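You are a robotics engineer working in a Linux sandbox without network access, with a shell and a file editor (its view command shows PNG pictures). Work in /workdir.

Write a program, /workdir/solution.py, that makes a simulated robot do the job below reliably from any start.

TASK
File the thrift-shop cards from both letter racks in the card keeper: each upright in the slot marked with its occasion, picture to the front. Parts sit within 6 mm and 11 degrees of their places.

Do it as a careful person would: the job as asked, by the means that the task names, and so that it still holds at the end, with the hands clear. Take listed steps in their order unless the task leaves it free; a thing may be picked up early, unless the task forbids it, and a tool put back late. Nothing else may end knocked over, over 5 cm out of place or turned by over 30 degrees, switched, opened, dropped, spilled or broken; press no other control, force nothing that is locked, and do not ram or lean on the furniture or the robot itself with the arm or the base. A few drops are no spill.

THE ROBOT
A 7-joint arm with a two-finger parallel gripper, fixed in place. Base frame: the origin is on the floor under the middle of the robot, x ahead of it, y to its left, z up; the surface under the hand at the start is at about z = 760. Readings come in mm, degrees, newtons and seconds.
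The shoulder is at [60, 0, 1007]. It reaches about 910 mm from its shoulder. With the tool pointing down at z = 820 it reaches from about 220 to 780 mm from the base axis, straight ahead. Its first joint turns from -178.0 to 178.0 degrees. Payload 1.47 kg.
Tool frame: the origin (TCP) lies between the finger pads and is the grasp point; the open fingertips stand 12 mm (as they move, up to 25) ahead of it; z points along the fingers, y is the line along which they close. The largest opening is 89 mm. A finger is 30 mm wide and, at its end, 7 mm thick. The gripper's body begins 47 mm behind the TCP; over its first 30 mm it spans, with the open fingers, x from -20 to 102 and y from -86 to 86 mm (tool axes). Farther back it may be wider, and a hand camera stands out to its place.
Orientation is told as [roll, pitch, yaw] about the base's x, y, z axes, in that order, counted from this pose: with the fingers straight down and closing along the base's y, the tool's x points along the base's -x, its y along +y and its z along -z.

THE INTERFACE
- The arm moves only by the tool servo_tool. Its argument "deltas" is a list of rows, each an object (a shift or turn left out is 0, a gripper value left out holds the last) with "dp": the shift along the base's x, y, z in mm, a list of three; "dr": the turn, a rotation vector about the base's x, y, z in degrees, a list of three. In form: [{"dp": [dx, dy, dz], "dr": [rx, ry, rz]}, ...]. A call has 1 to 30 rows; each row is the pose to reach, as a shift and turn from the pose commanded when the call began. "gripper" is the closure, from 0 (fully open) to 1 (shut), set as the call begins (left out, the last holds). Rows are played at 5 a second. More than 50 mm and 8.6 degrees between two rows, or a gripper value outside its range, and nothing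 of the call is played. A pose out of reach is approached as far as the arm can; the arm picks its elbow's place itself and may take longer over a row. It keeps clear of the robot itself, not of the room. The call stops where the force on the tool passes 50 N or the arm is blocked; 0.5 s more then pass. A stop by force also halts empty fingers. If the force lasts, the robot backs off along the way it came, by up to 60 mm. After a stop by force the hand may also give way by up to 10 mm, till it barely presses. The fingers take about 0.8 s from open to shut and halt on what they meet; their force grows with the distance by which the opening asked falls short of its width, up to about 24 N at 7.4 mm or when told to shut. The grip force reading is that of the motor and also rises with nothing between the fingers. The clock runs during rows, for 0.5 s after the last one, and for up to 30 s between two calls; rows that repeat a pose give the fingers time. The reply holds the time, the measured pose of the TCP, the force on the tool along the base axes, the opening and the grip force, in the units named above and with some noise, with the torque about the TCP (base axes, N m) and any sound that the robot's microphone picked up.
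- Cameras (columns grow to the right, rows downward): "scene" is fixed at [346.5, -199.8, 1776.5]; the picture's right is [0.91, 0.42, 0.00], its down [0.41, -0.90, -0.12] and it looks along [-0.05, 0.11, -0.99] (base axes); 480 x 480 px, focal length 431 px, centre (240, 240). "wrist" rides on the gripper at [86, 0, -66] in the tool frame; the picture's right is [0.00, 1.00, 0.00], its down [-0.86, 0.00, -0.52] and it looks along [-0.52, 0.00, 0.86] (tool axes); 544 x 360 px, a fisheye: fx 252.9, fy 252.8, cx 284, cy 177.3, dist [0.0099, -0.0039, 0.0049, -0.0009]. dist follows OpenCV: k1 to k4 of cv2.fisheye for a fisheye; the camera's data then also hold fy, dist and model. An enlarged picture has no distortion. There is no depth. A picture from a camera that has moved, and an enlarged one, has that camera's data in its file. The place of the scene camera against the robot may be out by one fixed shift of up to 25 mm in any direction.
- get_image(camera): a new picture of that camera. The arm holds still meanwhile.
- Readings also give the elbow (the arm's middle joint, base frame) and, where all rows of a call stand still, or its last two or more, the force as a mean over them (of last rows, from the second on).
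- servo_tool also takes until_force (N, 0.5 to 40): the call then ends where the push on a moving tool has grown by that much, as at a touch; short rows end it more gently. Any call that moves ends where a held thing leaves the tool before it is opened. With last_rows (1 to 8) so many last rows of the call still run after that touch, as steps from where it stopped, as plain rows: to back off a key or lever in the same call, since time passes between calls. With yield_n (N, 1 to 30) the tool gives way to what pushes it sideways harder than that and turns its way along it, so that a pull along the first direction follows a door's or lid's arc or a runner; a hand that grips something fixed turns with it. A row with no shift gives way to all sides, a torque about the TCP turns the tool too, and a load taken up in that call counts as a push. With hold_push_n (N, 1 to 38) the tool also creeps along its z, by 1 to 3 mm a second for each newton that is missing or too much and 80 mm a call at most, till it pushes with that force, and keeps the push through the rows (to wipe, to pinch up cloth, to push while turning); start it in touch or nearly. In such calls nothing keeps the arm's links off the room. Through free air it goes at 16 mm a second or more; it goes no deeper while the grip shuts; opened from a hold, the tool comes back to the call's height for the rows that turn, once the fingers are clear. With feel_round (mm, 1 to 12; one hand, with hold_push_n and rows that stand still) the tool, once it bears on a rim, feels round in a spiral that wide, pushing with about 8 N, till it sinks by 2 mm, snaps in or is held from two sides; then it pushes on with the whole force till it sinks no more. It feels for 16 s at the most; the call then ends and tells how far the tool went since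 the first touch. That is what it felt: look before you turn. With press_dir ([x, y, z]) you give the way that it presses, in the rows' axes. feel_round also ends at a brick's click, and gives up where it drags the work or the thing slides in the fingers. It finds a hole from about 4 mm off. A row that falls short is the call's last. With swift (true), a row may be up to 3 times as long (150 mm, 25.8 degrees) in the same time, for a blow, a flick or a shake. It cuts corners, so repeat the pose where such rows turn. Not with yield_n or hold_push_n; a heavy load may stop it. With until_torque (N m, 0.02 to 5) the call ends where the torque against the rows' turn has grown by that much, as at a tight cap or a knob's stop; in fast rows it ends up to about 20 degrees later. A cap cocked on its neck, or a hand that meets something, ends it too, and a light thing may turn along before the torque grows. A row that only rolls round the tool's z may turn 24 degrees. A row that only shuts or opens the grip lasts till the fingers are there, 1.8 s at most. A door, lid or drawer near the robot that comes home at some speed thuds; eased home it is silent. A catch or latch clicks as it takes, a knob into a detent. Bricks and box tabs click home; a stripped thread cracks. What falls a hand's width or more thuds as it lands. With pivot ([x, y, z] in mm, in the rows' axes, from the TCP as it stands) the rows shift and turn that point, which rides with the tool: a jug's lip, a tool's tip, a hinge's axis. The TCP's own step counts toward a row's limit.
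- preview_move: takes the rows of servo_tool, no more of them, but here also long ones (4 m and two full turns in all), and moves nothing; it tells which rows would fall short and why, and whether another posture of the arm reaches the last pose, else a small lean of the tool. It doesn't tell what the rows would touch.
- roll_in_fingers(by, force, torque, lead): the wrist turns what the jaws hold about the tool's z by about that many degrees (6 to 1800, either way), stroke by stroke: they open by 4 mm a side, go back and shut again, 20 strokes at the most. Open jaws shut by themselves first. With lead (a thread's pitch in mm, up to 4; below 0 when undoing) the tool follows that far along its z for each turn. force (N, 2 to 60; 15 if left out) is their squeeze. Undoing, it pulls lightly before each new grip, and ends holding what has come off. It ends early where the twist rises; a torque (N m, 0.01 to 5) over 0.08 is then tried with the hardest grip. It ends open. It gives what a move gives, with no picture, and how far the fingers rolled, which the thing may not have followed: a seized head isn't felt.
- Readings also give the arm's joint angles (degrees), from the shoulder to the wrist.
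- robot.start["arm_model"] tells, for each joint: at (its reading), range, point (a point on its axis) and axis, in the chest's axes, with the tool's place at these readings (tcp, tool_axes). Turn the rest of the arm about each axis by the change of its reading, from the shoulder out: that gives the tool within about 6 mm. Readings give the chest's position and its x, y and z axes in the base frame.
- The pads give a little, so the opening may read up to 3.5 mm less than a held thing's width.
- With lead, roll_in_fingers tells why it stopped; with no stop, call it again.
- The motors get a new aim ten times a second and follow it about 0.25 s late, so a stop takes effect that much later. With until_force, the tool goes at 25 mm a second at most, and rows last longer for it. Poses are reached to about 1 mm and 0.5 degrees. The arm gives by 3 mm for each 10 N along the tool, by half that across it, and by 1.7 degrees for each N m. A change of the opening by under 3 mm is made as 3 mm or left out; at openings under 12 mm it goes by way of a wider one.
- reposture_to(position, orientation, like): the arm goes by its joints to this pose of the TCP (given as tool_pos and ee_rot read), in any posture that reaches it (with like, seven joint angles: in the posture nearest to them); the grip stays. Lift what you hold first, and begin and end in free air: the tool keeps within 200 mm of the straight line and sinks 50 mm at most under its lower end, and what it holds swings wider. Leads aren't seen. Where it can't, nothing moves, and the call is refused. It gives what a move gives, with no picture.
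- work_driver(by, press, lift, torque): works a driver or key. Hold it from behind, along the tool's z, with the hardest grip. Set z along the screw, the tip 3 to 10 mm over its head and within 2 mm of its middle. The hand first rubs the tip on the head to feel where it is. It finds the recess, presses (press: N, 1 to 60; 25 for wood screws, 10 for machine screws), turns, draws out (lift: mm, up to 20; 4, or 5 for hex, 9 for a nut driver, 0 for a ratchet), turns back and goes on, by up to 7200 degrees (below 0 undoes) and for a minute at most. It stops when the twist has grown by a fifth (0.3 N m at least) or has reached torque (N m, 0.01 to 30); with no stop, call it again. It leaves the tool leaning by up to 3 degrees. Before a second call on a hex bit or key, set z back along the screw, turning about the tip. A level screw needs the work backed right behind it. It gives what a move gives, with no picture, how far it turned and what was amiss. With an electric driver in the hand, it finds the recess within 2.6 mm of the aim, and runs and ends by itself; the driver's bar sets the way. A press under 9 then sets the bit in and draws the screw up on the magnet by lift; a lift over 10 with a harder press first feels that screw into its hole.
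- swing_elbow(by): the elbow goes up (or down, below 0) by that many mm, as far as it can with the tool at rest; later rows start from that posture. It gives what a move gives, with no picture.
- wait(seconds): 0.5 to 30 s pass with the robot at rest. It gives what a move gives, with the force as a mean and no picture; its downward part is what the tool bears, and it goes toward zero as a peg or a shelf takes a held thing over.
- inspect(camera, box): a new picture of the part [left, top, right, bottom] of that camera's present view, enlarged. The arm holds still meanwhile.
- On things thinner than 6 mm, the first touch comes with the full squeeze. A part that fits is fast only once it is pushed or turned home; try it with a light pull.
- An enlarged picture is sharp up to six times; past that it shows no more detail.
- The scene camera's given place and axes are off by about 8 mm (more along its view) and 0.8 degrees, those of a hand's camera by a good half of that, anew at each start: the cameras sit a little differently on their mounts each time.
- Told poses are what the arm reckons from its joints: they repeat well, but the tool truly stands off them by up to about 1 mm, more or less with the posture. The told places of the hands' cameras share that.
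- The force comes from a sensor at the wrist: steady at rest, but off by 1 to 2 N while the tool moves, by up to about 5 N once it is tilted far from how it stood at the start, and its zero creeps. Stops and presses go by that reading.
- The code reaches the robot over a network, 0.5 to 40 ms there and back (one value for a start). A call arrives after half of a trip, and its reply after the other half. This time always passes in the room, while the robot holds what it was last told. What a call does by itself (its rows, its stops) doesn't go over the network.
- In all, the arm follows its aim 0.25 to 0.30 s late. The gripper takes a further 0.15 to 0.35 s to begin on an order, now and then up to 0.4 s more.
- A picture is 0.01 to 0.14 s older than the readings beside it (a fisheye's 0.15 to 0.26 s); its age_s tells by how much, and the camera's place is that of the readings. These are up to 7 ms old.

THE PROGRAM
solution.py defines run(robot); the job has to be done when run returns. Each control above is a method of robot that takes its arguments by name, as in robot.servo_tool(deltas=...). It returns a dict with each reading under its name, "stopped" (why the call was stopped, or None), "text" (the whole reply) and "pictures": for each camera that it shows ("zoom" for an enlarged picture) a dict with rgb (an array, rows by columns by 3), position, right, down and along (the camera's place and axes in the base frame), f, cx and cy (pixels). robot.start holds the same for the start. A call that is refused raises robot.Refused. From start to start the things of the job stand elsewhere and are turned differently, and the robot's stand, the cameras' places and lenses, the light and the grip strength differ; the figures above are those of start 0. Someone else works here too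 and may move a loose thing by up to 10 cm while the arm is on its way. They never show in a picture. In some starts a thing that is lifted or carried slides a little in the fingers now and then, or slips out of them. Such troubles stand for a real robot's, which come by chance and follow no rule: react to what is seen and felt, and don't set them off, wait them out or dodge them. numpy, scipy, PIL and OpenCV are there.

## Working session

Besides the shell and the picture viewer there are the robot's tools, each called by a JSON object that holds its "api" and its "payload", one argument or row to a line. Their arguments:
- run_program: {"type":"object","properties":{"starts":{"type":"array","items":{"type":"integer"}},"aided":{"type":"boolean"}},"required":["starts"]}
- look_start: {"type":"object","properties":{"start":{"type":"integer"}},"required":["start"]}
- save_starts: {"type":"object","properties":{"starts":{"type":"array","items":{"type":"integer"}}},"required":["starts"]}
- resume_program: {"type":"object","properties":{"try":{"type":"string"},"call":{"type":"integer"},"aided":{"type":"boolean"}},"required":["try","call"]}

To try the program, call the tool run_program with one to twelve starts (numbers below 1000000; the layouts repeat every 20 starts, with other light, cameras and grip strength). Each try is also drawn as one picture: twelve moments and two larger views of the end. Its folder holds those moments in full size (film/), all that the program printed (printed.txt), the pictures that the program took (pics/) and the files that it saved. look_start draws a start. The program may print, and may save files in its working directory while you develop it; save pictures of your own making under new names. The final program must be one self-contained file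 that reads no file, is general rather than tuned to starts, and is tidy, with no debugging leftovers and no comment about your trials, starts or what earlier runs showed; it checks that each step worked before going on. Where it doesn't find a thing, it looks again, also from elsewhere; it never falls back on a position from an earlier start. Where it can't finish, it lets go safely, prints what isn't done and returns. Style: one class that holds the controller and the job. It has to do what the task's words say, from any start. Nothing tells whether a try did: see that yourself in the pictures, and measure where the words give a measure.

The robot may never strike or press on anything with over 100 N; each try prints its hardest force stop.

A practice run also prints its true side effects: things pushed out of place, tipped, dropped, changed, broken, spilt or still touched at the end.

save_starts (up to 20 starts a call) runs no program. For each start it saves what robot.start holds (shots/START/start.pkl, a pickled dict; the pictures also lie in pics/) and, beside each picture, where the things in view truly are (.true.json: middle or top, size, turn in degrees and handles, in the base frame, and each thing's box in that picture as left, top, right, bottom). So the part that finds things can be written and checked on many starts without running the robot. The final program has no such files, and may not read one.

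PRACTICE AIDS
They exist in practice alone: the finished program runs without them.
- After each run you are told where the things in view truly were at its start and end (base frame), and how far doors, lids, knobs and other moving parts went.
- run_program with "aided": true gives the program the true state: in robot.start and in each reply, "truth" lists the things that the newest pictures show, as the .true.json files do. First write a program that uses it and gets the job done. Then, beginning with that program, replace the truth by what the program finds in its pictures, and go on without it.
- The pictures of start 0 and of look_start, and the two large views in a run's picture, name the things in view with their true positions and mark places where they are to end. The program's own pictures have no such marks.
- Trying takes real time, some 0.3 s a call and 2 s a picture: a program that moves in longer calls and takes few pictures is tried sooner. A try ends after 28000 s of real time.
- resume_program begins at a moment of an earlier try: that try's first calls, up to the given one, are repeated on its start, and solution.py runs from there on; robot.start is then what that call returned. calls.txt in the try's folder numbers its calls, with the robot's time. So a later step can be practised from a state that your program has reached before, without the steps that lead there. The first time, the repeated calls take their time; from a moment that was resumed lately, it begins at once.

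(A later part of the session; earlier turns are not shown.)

View /workdir/pics/wrists.png

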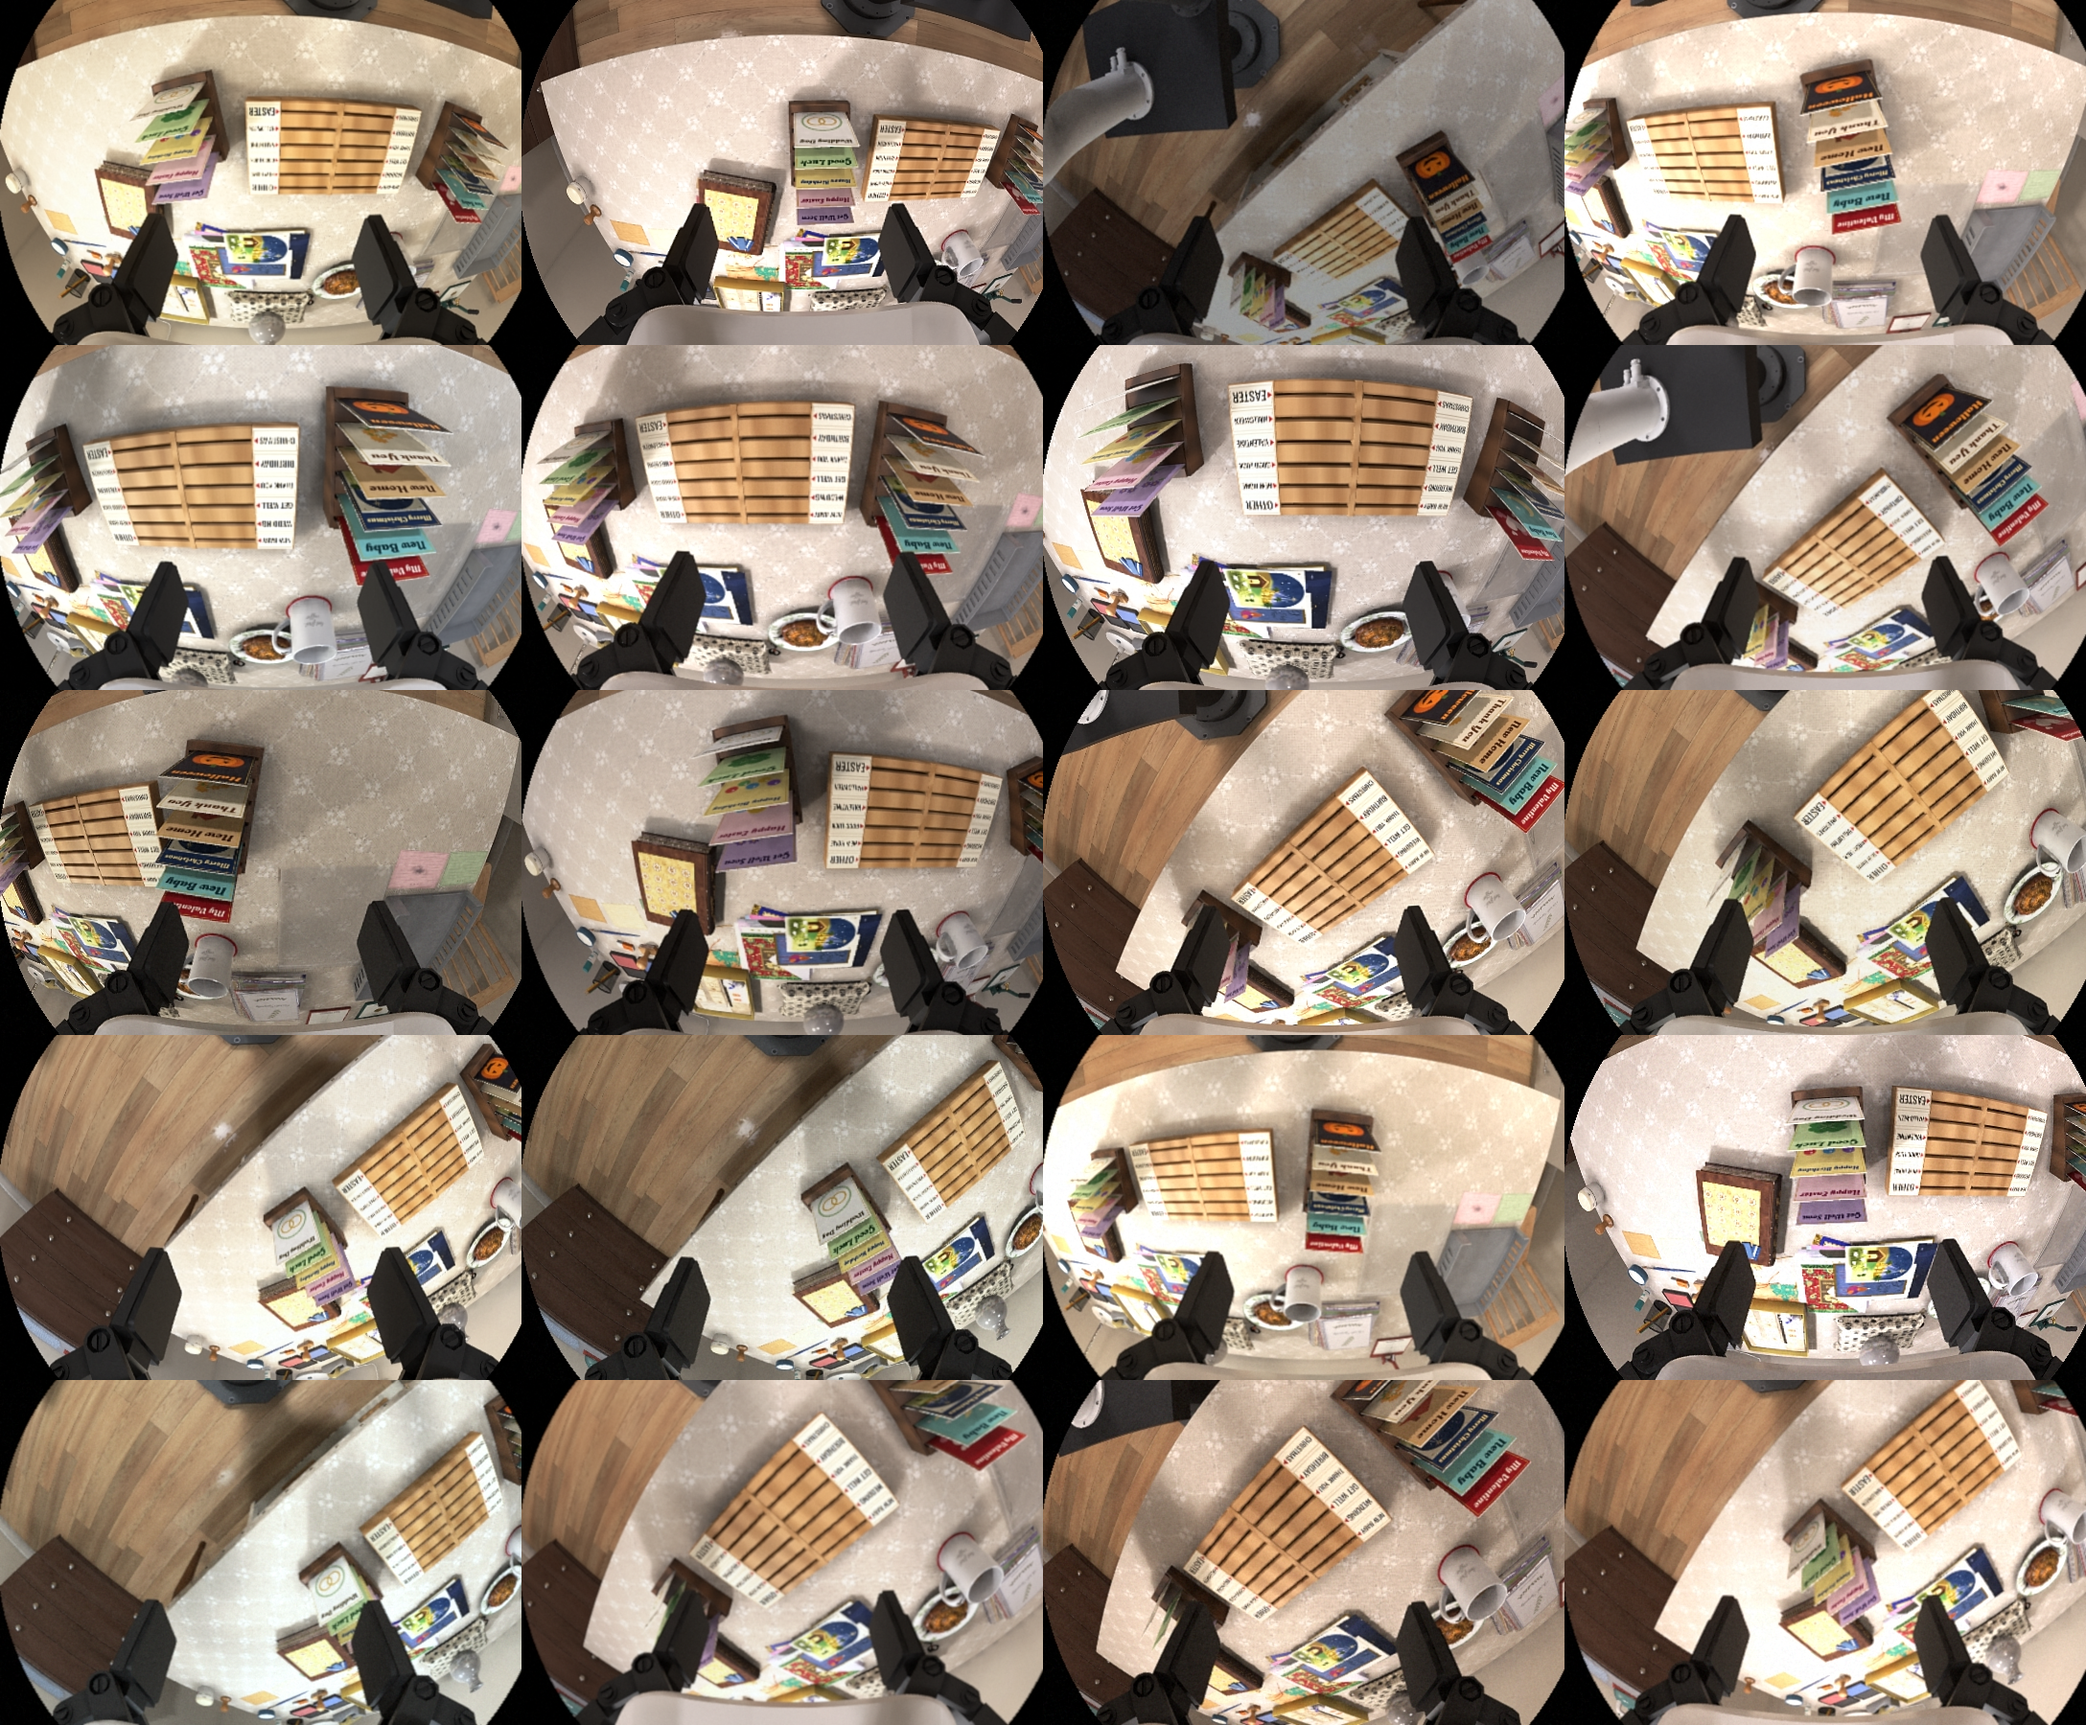

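View /workdir/pics/scenes0.png

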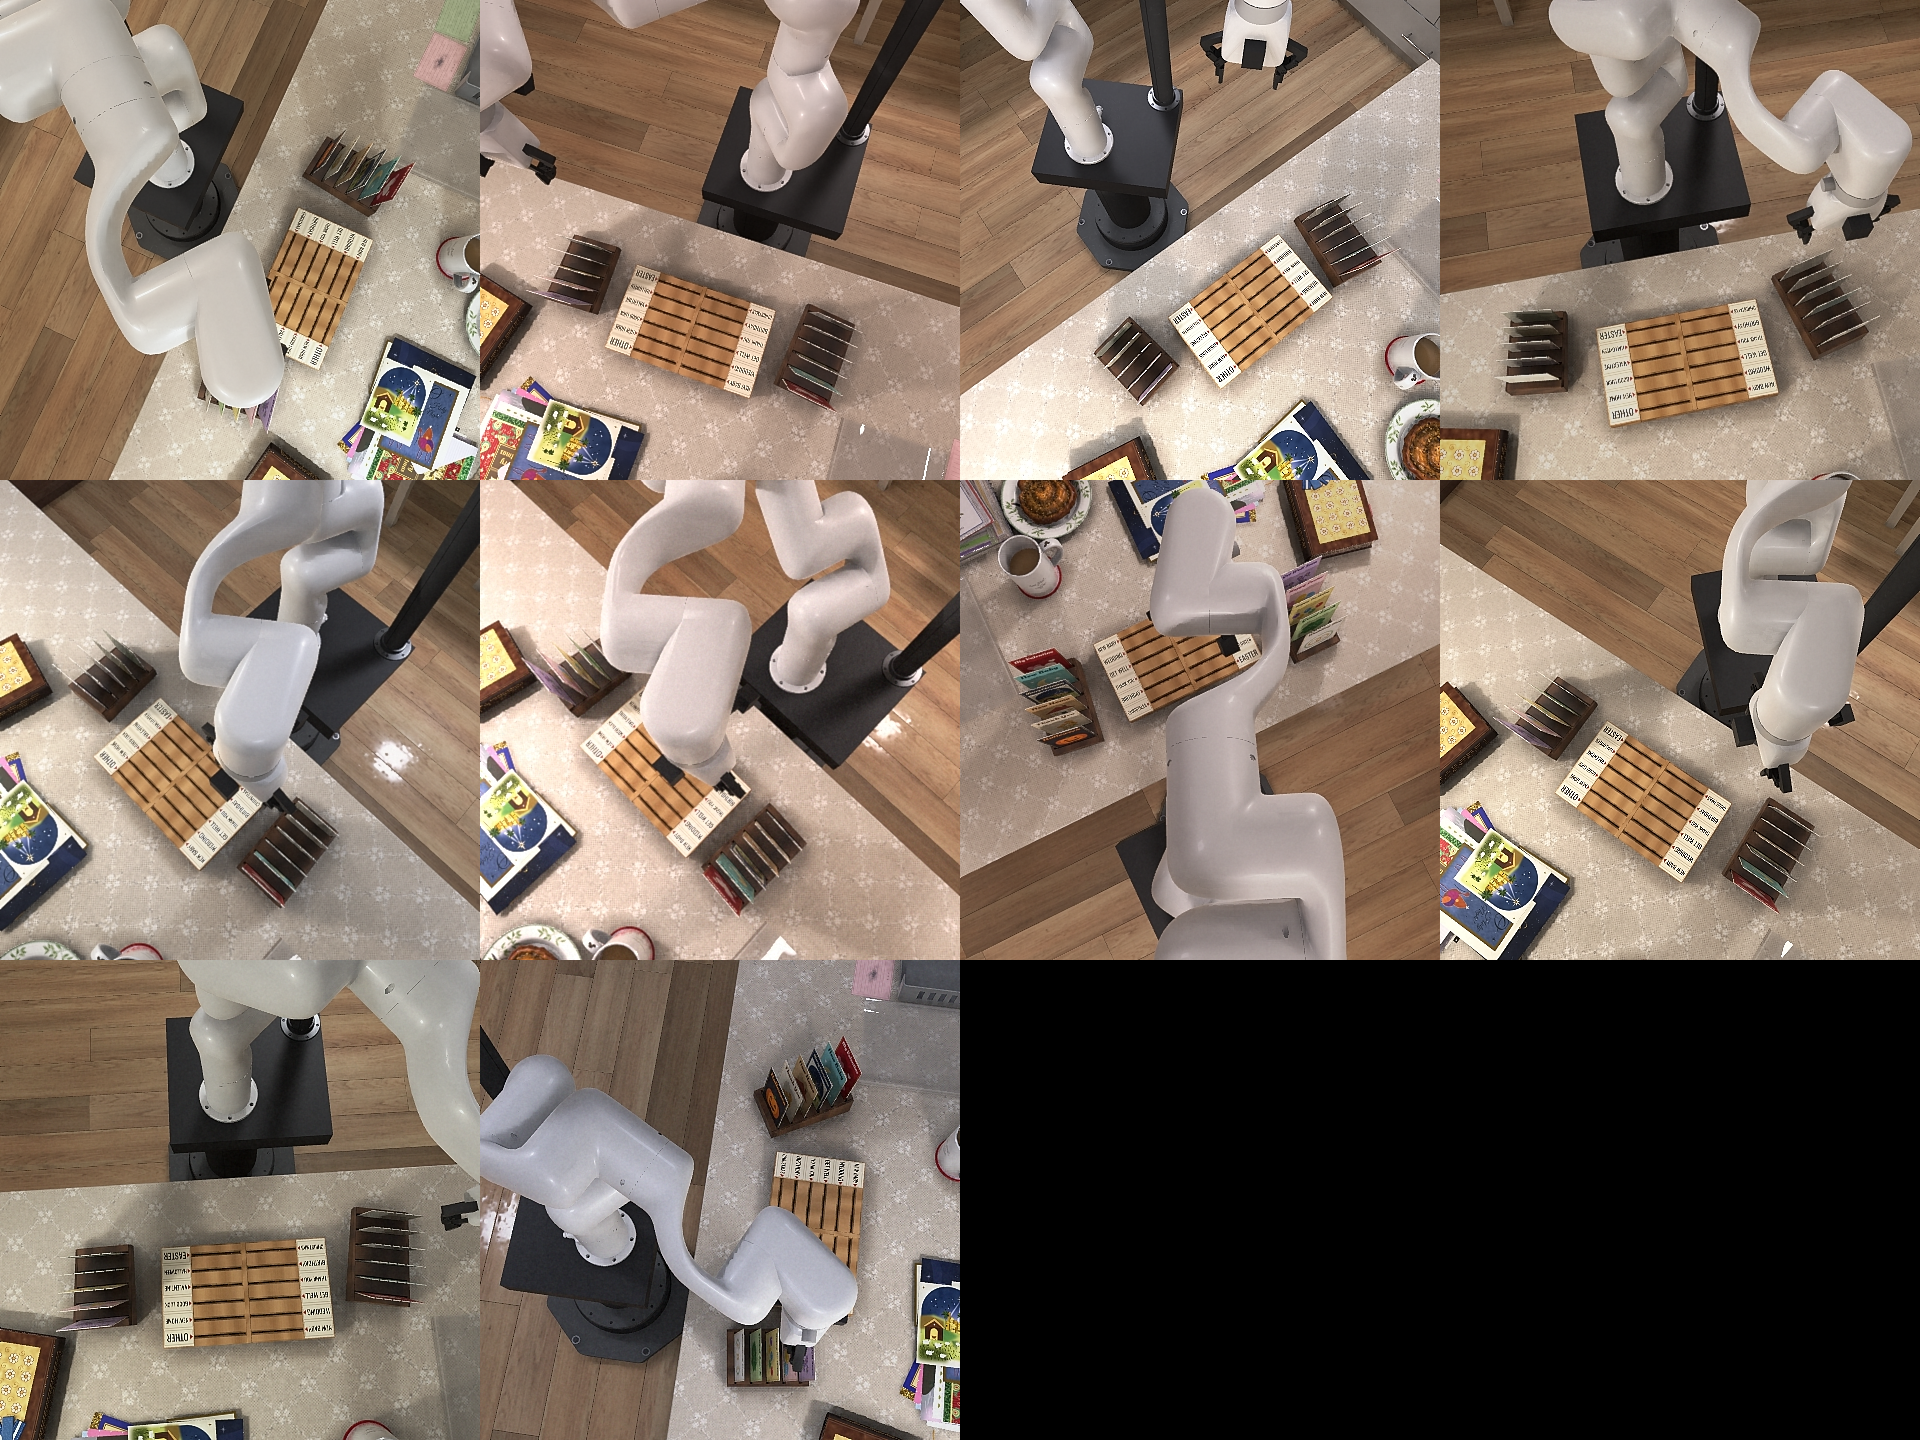

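```bash
cd /workdir; python3 - <<'E'
import pickle,numpy as np,json
np.set_printoptions(precision=4,suppress=True,linewidth=200)
for s in range(20):
    d=pickle.load(open(f'shots/{s}/start.pkl','rb'))
    w=d['pictures']['wrist'];c=d['pictures']['scene']
    print(s,w['rgb'].shape,w['f'],w['fy'],w['cx'],w['cy'],w['dist'],w['along'],w['right'],'|',c['rgb'].shape,c['f'],c['along'])
# card order per start
for s in range(20):
    th={}
    for c in ('scene','wrist'):
        for t in json.load(open(f'shots/{s}/pics/000_{c}.true.json'))['things']:
            th[t['name']]=t
    print(s,[(n[6:10],int(t['centre'][2]),int(t['yaw'])) for n,t in th.items() if n.startswith('small')])
E
```

```text
0 (360, 544, 3) 252.9 252.8 284.0 177.3 [ 0.0099 -0.0039  0.0049 -0.0009] [ 0.517  -0.0007 -0.856 ] [ 0.0005  1.     -0.0005] | (480, 480, 3) 430.6 [-0.0522  0.1134 -0.9922]
1 (360, 544, 3) 252.9 252.8 284.0 177.3 [ 0.0099 -0.0039  0.0049 -0.0009] [ 0.5173  0.0009 -0.8559] [-0.0016  1.      0.0001] | (480, 480, 3) 442.8 [-0.2343 -0.0789 -0.9689]
2 (360, 544, 3) 252.9 252.8 284.0 177.3 [ 0.0099 -0.0039  0.0049 -0.0009] [ 0.5162 -0.0009 -0.8565] [ 0.0006  1.     -0.0008] | (480, 480, 3) 422.3 [-0.2927 -0.041  -0.9553]
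3 (360, 544, 3) 252.9 252.8 284.0 177.3 [ 0.0099 -0.0039  0.0049 -0.0009] [ 0.5178  0.0013 -0.8555] [-0.0004  1.      0.0012] | (480, 480, 3) 659.3 [-0.3758  0.0714 -0.9239]
4 (360, 544, 3) 252.9 252.8 284.0 177.3 [ 0.0099 -0.0039  0.0049 -0.0009] [ 0.5175  0.0001 -0.8557] [-0.0016  1.     -0.0008] | (480, 480, 3) 443.4 [-0.2552 -0.2481 -0.9345]
5 (360, 544, 3) 252.9 252.8 284.0 177.3 [ 0.0099 -0.0039  0.0049 -0.0009] [ 0.5137  0.0027 -0.858 ] [-0.0061  1.     -0.0005] | (480, 480, 3) 445.0 [-0.1789 -0.1801 -0.9672]
6 (360, 544, 3) 252.9 252.8 284.0 177.3 [ 0.0099 -0.0039  0.0049 -0.0009] [ 0.5164 -0.0033 -0.8564] [ 0.0036  1.     -0.0017] | (480, 480, 3) 454.4 [ 0.0775 -0.0378 -0.9963]
7 (360, 544, 3) 252.9 252.8 284.0 177.3 [ 0.0099 -0.0039  0.0049 -0.0009] [ 0.5166  0.0005 -0.8562] [-0.0024  1.     -0.0009] | (480, 480, 3) 450.8 [-0.0526 -0.2473 -0.9675]
8 (360, 544, 3) 252.9 252.8 284.0 177.3 [ 0.0099 -0.0039  0.0049 -0.0009] [ 0.5179 -0.0031 -0.8553] [ 0.0012  1.     -0.0029] | (480, 480, 3) 491.1 [-0.2252  0.0133 -0.9742]
9 (360, 544, 3) 252.9 252.8 284.0 177.3 [ 0.0099 -0.0039  0.0049 -0.0009] [ 0.5162 -0.0008 -0.8565] [ 0.0006  1.     -0.0005] | (480, 480, 3) 659.4 [-0.0374  0.2683 -0.9626]
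10 (360, 544, 3) 252.9 252.8 284.0 177.3 [ 0.0099 -0.0039  0.0049 -0.0009] [ 0.5173 -0.     -0.8558] [0.0005 1.     0.0003] | (480, 480, 3) 436.2 [-0.2056 -0.1129 -0.9721]
11 (360, 544, 3) 252.9 252.8 284.0 177.3 [ 0.0099 -0.0039  0.0049 -0.0009] [ 0.5176  0.0008 -0.8557] [-0.0054  1.     -0.0023] | (480, 480, 3) 464.7 [-0.1309 -0.1022 -0.9861]
12 (360, 544, 3) 252.9 252.8 284.0 177.3 [ 0.0099 -0.0039  0.0049 -0.0009] [ 0.5155 -0.0023 -0.8569] [0.0053 1.     0.0005] | (480, 480, 3) 450.9 [ 0.1923 -0.0181 -0.9812]
13 (360, 544, 3) 252.9 252.8 284.0 177.3 [ 0.0099 -0.0039  0.0049 -0.0009] [ 0.5174 -0.0004 -0.8558] [0.0023 1.     0.001 ] | (480, 480, 3) 480.4 [ 0.2726 -0.1597 -0.9488]
14 (360, 544, 3) 252.9 252.8 284.0 177.3 [ 0.0099 -0.0039  0.0049 -0.0009] [ 0.5184  0.0013 -0.8552] [-0.0022  1.      0.0002] | (480, 480, 3) 659.4 [-0.2149  0.0492 -0.9754]
15 (360, 544, 3) 252.9 252.8 284.0 177.3 [ 0.0099 -0.0039  0.0049 -0.0009] [ 0.5184 -0.0015 -0.8552] [-0.0013  1.     -0.0025] | (480, 480, 3) 454.1 [-0.0775 -0.0973 -0.9922]
16 (360, 544, 3) 252.9 252.8 284.0 177.3 [ 0.0099 -0.0039  0.0049 -0.0009] [ 0.5164 -0.0016 -0.8563] [ 0.0001  1.     -0.0018] | (480, 480, 3) 463.3 [-0.2726 -0.1044 -0.9565]
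17 (360, 544, 3) 252.9 252.8 284.0 177.3 [ 0.0099 -0.0039  0.0049 -0.0009] [ 0.5168  0.001  -0.8561] [-0.0001  1.      0.0012] | (480, 480, 3) 407.0 [-0.1087 -0.2878 -0.9515]
18 (360, 544, 3) 252.9 252.8 284.0 177.3 [ 0.0099 -0.0039  0.0049 -0.0009] [ 0.5186 -0.0006 -0.855 ] [-0.0007  1.     -0.0012] | (480, 480, 3) 437.1 [-0.0156 -0.2497 -0.9682]
19 (360, 544, 3) 252.9 252.8 284.0 177.3 [ 0.0099 -0.0039  0.0049 -0.0009] [ 0.5169 -0.0002 -0.8561] [-0.0002  1.     -0.0003] | (480, 480, 3) 433.8 [-0.1654  0.0497 -0.985 ]
0 [('hall', 829, -98), ('than', 835, -98), ('new ', 841, -98), ('chri', 847, -98), ('new ', 853, -98), ('vale', 859, -98), ('wedd', 829, -81), ('good', 835, -81), ('birt', 841, -81), ('east', 847, -81), ('get-', 853, -81)]
1 [('hall', 829, -96), ('than', 835, -96), ('new ', 841, -96), ('chri', 847, -96), ('new ', 853, -96), ('vale', 859, -96), ('wedd', 829, -88), ('good', 835, -88), ('birt', 841, -88), ('east', 847, -88), ('get-', 853, -88)]
2 [('hall', 829, -56), ('than', 835, -56), ('new ', 841, -56), ('chri', 847, -56), ('new ', 853, -56), ('vale', 859, -56), ('wedd', 829, -35), ('good', 835, -35), ('birt', 841, -35), ('east', 847, -35), ('get-', 853, -35)]
3 [('hall', 829, -77), ('than', 835, -77), ('new ', 841, -77), ('chri', 847, -77), ('new ', 853, -77), ('vale', 859, -77), ('wedd', 829, -97), ('good', 835, -97), ('birt', 841, -97), ('east', 847, -97), ('get-', 853, -97)]
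4 [('hall', 829, -87), ('than', 835, -87), ('new ', 841, -87), ('chri', 847, -87), ('new ', 853, -87), ('vale', 859, -87), ('wedd', 829, -85), ('good', 835, -85), ('birt', 841, -85), ('east', 847, -85), ('get-', 853, -85)]
5 [('hall', 829, -94), ('than', 835, -94), ('new ', 841, -94), ('chri', 847, -94), ('new ', 853, -94), ('vale', 859, -94), ('wedd', 829, -94), ('good', 835, -94), ('birt', 841, -94), ('east', 847, -94), ('get-', 853, -94)]
6 [('hall', 829, -98), ('than', 835, -98), ('new ', 841, -98), ('chri', 847, -98), ('new ', 853, -98), ('vale', 859, -98), ('wedd', 829, -90), ('good', 835, -90), ('birt', 841, -90), ('east', 847, -90), ('get-', 853, -90)]
7 [('hall', 829, -45), ('than', 835, -45), ('new ', 841, -45), ('chri', 847, -45), ('new ', 853, -45), ('vale', 859, -45), ('wedd', 829, -45), ('good', 835, -45), ('birt', 841, -45), ('east', 847, -45), ('get-', 853, -45)]
8 [('hall', 829, -100), ('than', 835, -100), ('new ', 841, -100), ('chri', 847, -100), ('new ', 853, -100), ('vale', 859, -100), ('wedd', 829, -88), ('good', 835, -88), ('birt', 841, -88), ('east', 847, -88), ('get-', 853, -88)]
9 [('hall', 829, -62), ('than', 835, -62), ('new ', 841, -62), ('chri', 847, -62), ('new ', 853, -62), ('vale', 859, -62), ('wedd', 829, -82), ('good', 835, -82), ('birt', 841, -82), ('east', 847, -82), ('get-', 853, -82)]
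10 [('hall', 829, -39), ('than', 835, -39), ('new ', 841, -39), ('chri', 847, -39), ('new ', 853, -39), ('vale', 859, -39), ('wedd', 829, -43), ('good', 835, -43), ('birt', 841, -43), ('east', 847, -43), ('get-', 853, -43)]
11 [('hall', 829, -65), ('than', 835, -65), ('new ', 841, -65), ('chri', 847, -65), ('new ', 853, -65), ('vale', 859, -65), ('wedd', 829, -45), ('good', 835, -45), ('birt', 841, -45), ('east', 847, -45), ('get-', 853, -45)]
12 [('hall', 829, -37), ('than', 835, -37), ('new ', 841, -37), ('chri', 847, -37), ('new ', 853, -37), ('vale', 859, -37), ('wedd', 829, -50), ('good', 835, -50), ('birt', 841, -50), ('east', 847, -50), ('get-', 853, -50)]
13 [('hall', 829, -20), ('than', 835, -20), ('new ', 841, -20), ('chri', 847, -20), ('new ', 853, -20), ('vale', 859, -20), ('wedd', 829, -51), ('good', 835, -51), ('birt', 841, -51), ('east', 847, -51), ('get-', 853, -51)]
14 [('hall', 829, -96), ('than', 835, -96), ('new ', 841, -96), ('chri', 847, -96), ('new ', 853, -96), ('vale', 859, -96), ('wedd', 829, -93), ('good', 835, -93), ('birt', 841, -93), ('east', 847, -93), ('get-', 853, -93)]
15 [('hall', 829, -74), ('than', 835, -74), ('new ', 841, -74), ('chri', 847, -74), ('new ', 853, -74), ('vale', 859, -74), ('wedd', 829, -87), ('good', 835, -87), ('birt', 841, -87), ('east', 847, -87), ('get-', 853, -87)]
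16 [('hall', 829, -50), ('than', 835, -50), ('new ', 841, -50), ('chri', 847, -50), ('new ', 853, -50), ('vale', 859, -50), ('wedd', 829, -45), ('good', 835, -45), ('birt', 841, -45), ('east', 847, -45), ('get-', 853, -45)]
17 [('hall', 829, -51), ('than', 835, -51), ('new ', 841, -51), ('chri', 847, -51), ('new ', 853, -51), ('vale', 859, -51), ('wedd', 829, -45), ('good', 835, -45), ('birt', 841, -45), ('east', 847, -45), ('get-', 853, -45)]
18 [('hall', 829, -40), ('than', 835, -40), ('new ', 841, -40), ('chri', 847, -40), ('new ', 853, -40), ('vale', 859, -40), ('wedd', 829, -45), ('good', 835, -45), ('birt', 841, -45), ('east', 847, -45), ('get-', 853, -45)]
19 [('hall', 829, -58), ('than', 835, -58), ('new ', 841, -58), ('chri', 847, -58), ('new ', 853, -58), ('vale', 859, -58), ('wedd', 829, -45), ('good', 835, -45), ('birt', 841, -45), ('east', 847, -45), ('get-', 853, -45)]
```

```bash
cd /workdir; mkdir -p dev; cat > dev/base.py <<'E'
import numpy as np, cv2, pickle
from scipy.spatial.transform import Rotation as Rot
R0=np.diag([-1.,1,-1])
def rmat(e): return Rot.from_euler('xyz',e,degrees=True).as_matrix()@R0
def reul(R): return Rot.from_matrix(R@R0.T).as_euler('xyz',degrees=True)
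class B:
    def __init__(s,robot):
        s.r=robot; s.last=robot.start; s.log=[]
    def pose(s): return np.array(s.last['tool_pos'],float), rmat(s.last['ee_rot'])
    def go(s,p,R=None,step=45,astep=8,hold=0,**k):
        p0,Ra=s.pose(); R=Ra if R is None else R
        d=np.array(p,float)-p0; rv=Rot.from_matrix(R@Ra.T).as_rotvec(degrees=True)
        n=int(max(1,np.ceil(np.linalg.norm(d)/step),np.ceil(np.linalg.norm(rv)/astep)))
        if n+hold>30:
            f=0.5
            s.go(p0+d*f,Rot.from_rotvec(rv*f,degrees=True).as_matrix()@Ra,step,astep,**k)
            return s.go(p,R,step,astep,hold,**k)
        rows=[{'dp':list(d*(i+1)/n),'dr':list(rv*(i+1)/n)} for i in range(n)]
        rows+=[rows[-1]]*hold
        s.last=s.r.servo_tool(deltas=rows,**k)
        s.rep('go')
        return s.last
    def rep(s,t):
        l=s.last
        print(t,l['time'],l['tool_pos'],l['ee_rot'],l['ft_force'],l['opening'],l['gripper_force'],l['joint angles'],l['stopped'],list(l.get('pictures',{})))
    def post(s,p,e,**k):
        s.last=s.r.reposture_to(position=list(map(float,p)),orientation=list(map(float,e)),**k); s.rep('post')
    def pic(s,cam='wrist',tag=''):
        r=s.r.get_image(camera=cam); s.log.append((tag,r)); return r
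    def zoom(s,box,cam='wrist',tag=''):
        r=s.r.inspect(camera=cam,box=box); s.log.append((tag,r)); return r
    def save(s): pickle.dump([(t,dict(r)) for t,r in s.log],open('log.pkl','wb'))
E
cat dev/base.py > solution.py; cat >> solution.py <<'E'
def run(robot):
    b=B(robot)
    print(robot.start['truth'])
    K=np.array([480,-140,793.])
    r=b.pic(); print(r.keys(), r['text'])
    # camera straight down over the keeper
    b.go([480,-90,960],rmat([0,0,90]))
    print(b.last['text'])
    b.pic(); r=b.zoom([150,40,420,310]); print(r['text'], {k:(v if k!='rgb' else v.shape) for k,v in r['pictures']['zoom'].items()})
    b.go([480,-90,860],rmat([0,0,90]))
    b.pic(); b.zoom([150,0,420,180]); b.zoom([234,40,334,140])
    b.go([480,-90,860],gripper=0.8,hold=4); b.pic(); b.zoom([184,160,384,360])
    b.go([480,-90,860],gripper=1.0,hold=4); b.pic(); b.zoom([184,160,384,360])
    b.go([480,-90,980],gripper=0)
    b.go([470,135,980],rmat([0,0,82])); b.pic(); b.zoom([150,40,420,310])
    b.go([470,-140,980],rmat([0,0,0])); b.pic()
    b.go([470,-140,860],rmat([0,0,0])); b.pic(); b.zoom([100,0,460,250])
    b.save()
E
```

```text
(no output)
```

{"api": "run_program", "payload": {
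  "starts": [0],
  "aided": true
}}

```text
start 0: the program ran to its end; ended at 16 s after 23 calls; force stops 0; side effects: none; picture: runs/003_start0/film.png
truly, at the start (base frame, mm): small halloween card middle [396.0, 145.0, 829.0], turned -98.0 degrees; small thank-you card middle [426.0, 141.0, 835.0], turned -98.0 degrees; small new home card middle [456.0, 137.0, 841.0], turned -98.0 degrees; small christmas card middle [485.0, 132.0, 847.0], turned -98.0 degrees; small new baby card middle [515.0, 128.0, 853.0], turned -98.0 degrees; small valentine card middle [545.0, 124.0, 859.0], turned -98.0 degrees; small wedding card middle [367.0, -406.0, 829.0], turned -81.0 degrees; small good luck card middle [397.0, -401.0, 835.0], turned -81.0 degrees; small birthday card middle [427.0, -397.0, 841.0], turned -81.0 degrees; small easter card middle [456.0, -392.0, 847.0], turned -81.0 degrees; small get-well card middle [486.0, -388.0, 853.0], turned -81.0 degrees; short letter rack middle [421.0, -397.0, 786.0], turned -81.0 degrees; card keeper middle [480.0, -140.0, 776.0], turned -90.0 degrees
truly, at the end (base frame, mm): small halloween card middle [396.0, 145.0, 829.0], turned -98.0 degrees; small thank-you card middle [426.0, 141.0, 835.0], turned -98.0 degrees; small new home card middle [456.0, 137.0, 841.0], turned -98.0 degrees; small christmas card middle [485.0, 132.0, 847.0], turned -98.0 degrees; small new baby card middle [515.0, 128.0, 853.0], turned -98.0 degrees; small valentine card middle [545.0, 124.0, 859.0], turned -98.0 degrees; small wedding card middle [367.0, -406.0, 829.0], turned -81.0 degrees; small good luck card middle [397.0, -401.0, 835.0], turned -81.0 degrees; small birthday card middle [427.0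, -397.0, 841.0], turned -81.0 degrees; small easter card middle [456.0, -392.0, 847.0], turned -81.0 degrees; small get-well card middle [486.0, -388.0, 853.0], turned -81.0 degrees; card keeper middle [480.0, -140.0, 776.0], turned -90.0 degrees; short letter rack middle [421.0, -397.0, 786.0], turned -81.0 degrees; long letter rack middle [465.0, 135.0, 789.0], turned -98.0 degrees; front leaf of the bethlehem card middle [762.0, -289.0, 772.0], turned to -0.0 degrees (shut 0.0, open 180.0); bethlehem card middle [762.0, -289.0, 771.0], turned 1.0 degrees
truly, parts that move: flap of the kraft envelope turns from 0 (shut) to 180 (open) degrees: -0 at the start, -0 to -0 on the way, -0 at the end; front leaf of the bethlehem card turns from 0 (shut) to 180 (open) degrees: -0 at the start, -0 to -0 on the way, -0 at the end; front leaf of the gold-bordered star card turns from 0 (shut) to 180 (open) degrees: -0 at the start, -0 to -0 on the way, -0 at the end
all birthday card', 'centre': [427.0, -397.0, 841.0], 'size': [89.0, 1.0, 127.0], 'yaw': -81.0, 'tilt': 6, 'foot_top_z': [778.0, 904.0]}, {'name': 'small easter card', 'centre': [456.0, -392.0, 847.0], 'size': [89.0, 1.0, 127.0], 'yaw': -81.0, 'tilt': 6, 'foot_top_z': [784.0, 910.0]}, {'name': 'small get-well card', 'centre': [486.0, -388.0, 853.0], 'size': [89.0, 1.0, 127.0], 'yaw': -81.0, 'tilt': 6, 'foot_top_z': [790.0, 916.0]}, {'name': 'short letter rack', 'centre': [421.0, -397.0, 786.0], 'size': [107.0, 152.0, 52.0], 'yaw': -81.0, 'tilt': 0, 'foot_top_z': [760.0, 812.0]}, {'name': 'card keeper', 'centre': [480.0, -140.0, 776.0], 'size': [316.0, 186.0, 33.0], 'yaw': -90.0, 'tilt': 0, 'foot_top_z': [760.0, 793.0]}]
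dict_keys(['stopped', 'text', 'taken', 'truth', 'pictures']) taken
go 3.0 [480.3, -89.3, 959.7] [0.0, -0.1, 90.0] [-0.1, -0.2, 0.1] 89.0 0.0 [-16.2, -7.0, 4.0, 125.9, 0.6, 61.1, 77.4] None []
time: 3.0
tool_pos: [480.3, -89.3, 959.7]
ee_rot: [0.0, -0.1, 90.0]
ft_force: [-0.1, -0.2, 0.1]
moment: [0.03, -0.03, 0.01]
opening: 89.0
gripper_force: 0.0
joint angles: [-16.2, -7.0, 4.0, 125.9, 0.6, 61.1, 77.4]
elbow: [76.0, -0.9, 1303.9]
joints allow a turn about the tool's z of: [100.0, -250.0]
chest position: [-0.1, -0.1, 1007.0]
chest axes: [[1.0, 0.0, 0.0], [0.0, 1.0, 0.0], [0.0, 0.0, 1.0]]
1.62 times; it has an f, cx and cy of its own {'position': array([ 479.6, -175.8, 1026.6]), 'right': array([-1.e+00, -4.e-04, -2.e-04]), 'down': array([-5.000e-04,  8.553e-01,  5.181e-01]), 'along': array([ 0.    ,  0.5181, -0.8553]), 'f': 410.2, 'cx': 269.3, 'cy': 277.5, 'age_s': 0.18, 'rgb': (544, 544, 3)}
go 4.2 [479.9, -90.6, 861.1] [0.0, -0.1, 89.9] [0.5, 0.4, 0.4] 89.0 0.1 [-16.1, 1.3, 3.9, 134.4, 0.1, 44.3, 77.9] None []
go 5.8 [479.4, -90.5, 859.1] [0.0, -0.1, 89.9] [0.1, 0.0, 0.2] 17.9 0.2 [-16.1, 1.4, 3.9, 134.6, 0.1, 44.0, 77.9] None []
go 7.4 [480.2, -90.0, 860.1] [0.0, -0.1, 89.9] [0.0, 0.0, 0.2] 0.0 18.8 [-16.0, 1.4, 3.9, 134.4, 0.0, 44.2, 77.9] None []
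go 8.6 [479.7, -89.2, 979.7] [-0.2, 0.3, 89.8] [-0.4, 0.0, 0.0] 87.7 0.1 [-15.7, -8.3, 3.6, 123.9, 0.3, 64.1, 77.9] None []
go 10.9 [470.7, 133.8, 980.3] [0.1, -0.2, 82.1] [-0.1, 0.0, 0.0] 89.0 0.0 [-3.9, -8.1, 20.8, 123.0, 3.4, 64.7, 113.2] None []
go 14.6 [470.3, -138.9, 980.3] [0.2, 0.0, 0.0] [0.1, 0.2, -0.1] 89.0 0.0 [-25.2, -7.3, 6.2, 122.7, 1.0, 64.7, 160.4] None []
go 15.9 [469.3, -139.5, 859.4] [0.2, 0.1, 0.1] [-0.1, 0.0, 0.2] 89.0 0.1 [-24.8, 2.0, 5.9, 133.7, -0.1, 44.4, 161.1] None []
```

```bash
cd /workdir; ls runs/003_start0 runs/003_start0/pics; cat > dev/mont.py <<'E'
import sys,cv2,numpy as np
# mont.py out cols scale files...
out,cols,sc=sys.argv[1],int(sys.argv[2]),float(sys.argv[3])
ims=[cv2.imread(f) for f in sys.argv[4:]]
ims=[cv2.resize(i,None,fx=sc,fy=sc,interpolation=cv2.INTER_CUBIC if sc>1 else cv2.INTER_AREA) for i in ims]
W=max(i.shape[1] for i in ims)
rows=[]
for k in range(0,len(ims),cols):
    g=ims[k:k+cols]; H=max(i.shape[0] for i in g)
    r=np.zeros((H,W*cols,3),np.uint8)
    for j,i in enumerate(g): r[:i.shape[0],j*W:j*W+i.shape[1]]=i
    rows.append(r)
cv2.imwrite(out,np.vstack(rows))
E
python3 dev/mont.py pics/m.png 3 1.2 $(ls runs/003_start0/pics/*.png | grep -v 000_)
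```

```text
runs/003_start0:
calls.txt
film
film.png
log.pkl
pics
printed.txt
solution.py

runs/003_start0/pics:
000_scene.json
000_scene.png
000_wrist.json
000_wrist.png
001_wrist.json
001_wrist.png
003_wrist.json
003_wrist.png
004_zoom.json
004_zoom.png
006_wrist.json
006_wrist.png
007_zoom.json
007_zoom.png
008_zoom.json
008_zoom.png
011_wrist.json
011_wrist.png
012_zoom.json
012_zoom.png
014_wrist.json
014_wrist.png
015_zoom.json
015_zoom.png
019_wrist.json
019_wrist.png
020_zoom.json
020_zoom.png
022_wrist.json
022_wrist.png
024_wrist.json
024_wrist.png
026_zoom.json
026_zoom.png
```

View /workdir/pics/m.png

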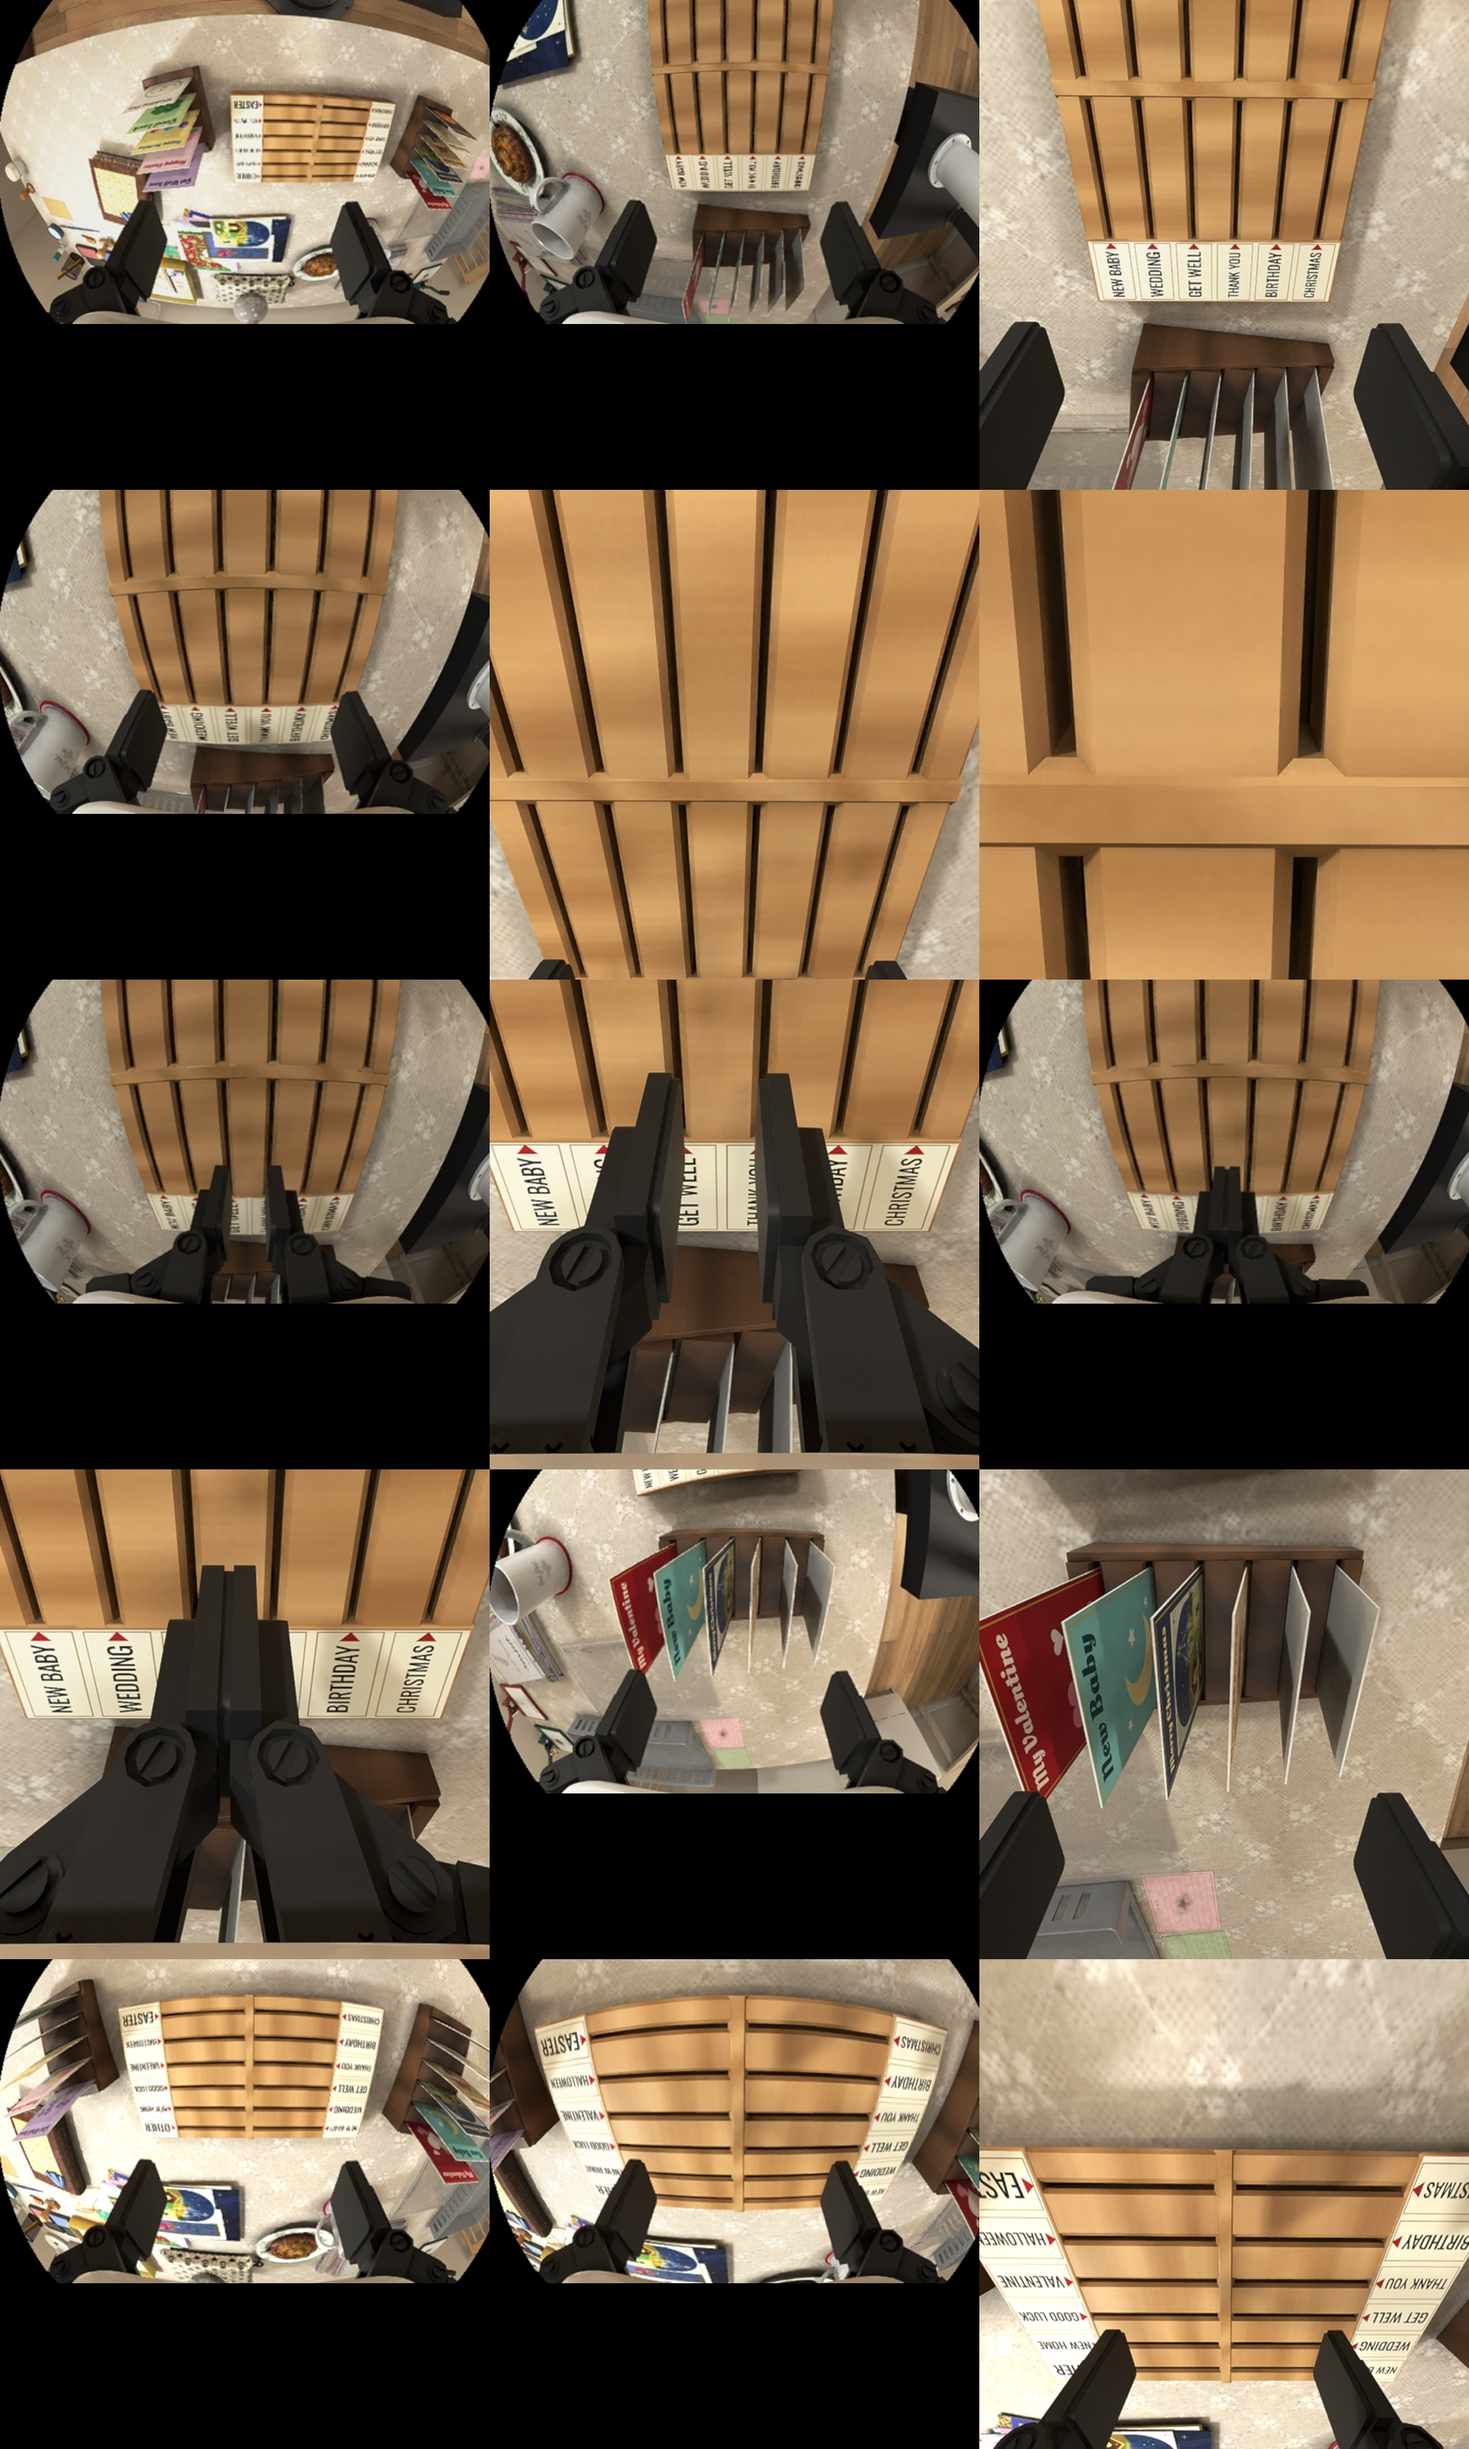

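```bash
cd /workdir; cat > dev/geo.py <<'E'
import numpy as np, cv2, pickle, json, glob, os
def proj(c,P):
    P=np.asarray(P,float); d=P-np.asarray(c['position'])
    x,y,z=d@np.asarray(c['right']),d@np.asarray(c['down']),d@np.asarray(c['along'])
    if c.get('model')=='fisheye':
        r=np.hypot(x,y); th=np.arctan2(r,z); k=c['dist']; t2=th*th
        td=th*(1+t2*(k[0]+t2*(k[1]+t2*(k[2]+t2*k[3])))); s=td/np.maximum(r,1e-9)
        return np.stack([c['cx']+c['f']*x*s,c['cy']+c['fy']*y*s],-1)
    return np.stack([c['cx']+c['f']*x/z,c['cy']+c['f']*y/z],-1)
def load(png):
    c=json.load(open(png[:-4]+'.json')); c['rgb']=cv2.imread(png)[...,::-1].copy()
    for k in ('position','right','down','along'): c[k]=np.array(c[k])
    return c
def rect(c,O,U,V,w,h,res):
    u=np.arange(-w/2,w/2,res); v=np.arange(-h/2,h/2,res)
    P=np.asarray(O)+u[None,:,None]*np.asarray(U)+v[:,None,None]*np.asarray(V)
    q=proj(c,P).astype(np.float32)-0.5
    return cv2.remap(c['rgb'],q[...,0],q[...,1],cv2.INTER_LINEAR)
E
python3 - <<'E'
import sys; sys.path.insert(0,'dev')
from geo import *
ims=[]
for f in ['004_zoom','007_zoom','026_zoom','022_wrist']:
    c=load(f'runs/003_start0/pics/{f}.png')
    im=rect(c,[480,-140,790],[0,-1,0],[-1,0,0],340,200,1/3)
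    for u in range(-160,161,10):
        cv2.line(im,(int((u+170)*3),0),(int((u+170)*3),20 if u%50==0 else 8),(0,0,255),1)
    for u in range(-90,91,10):
        cv2.line(im,(0,int((u+100)*3)),(20 if u%50==0 else 8,int((u+100)*3)),(0,0,255),1)
    ims.append(im)
cv2.imwrite('pics/m.png',np.vstack([np.hstack(ims[:2]),np.hstack(ims[2:])])[...,::-1])
E
```

```text
(no output)
```

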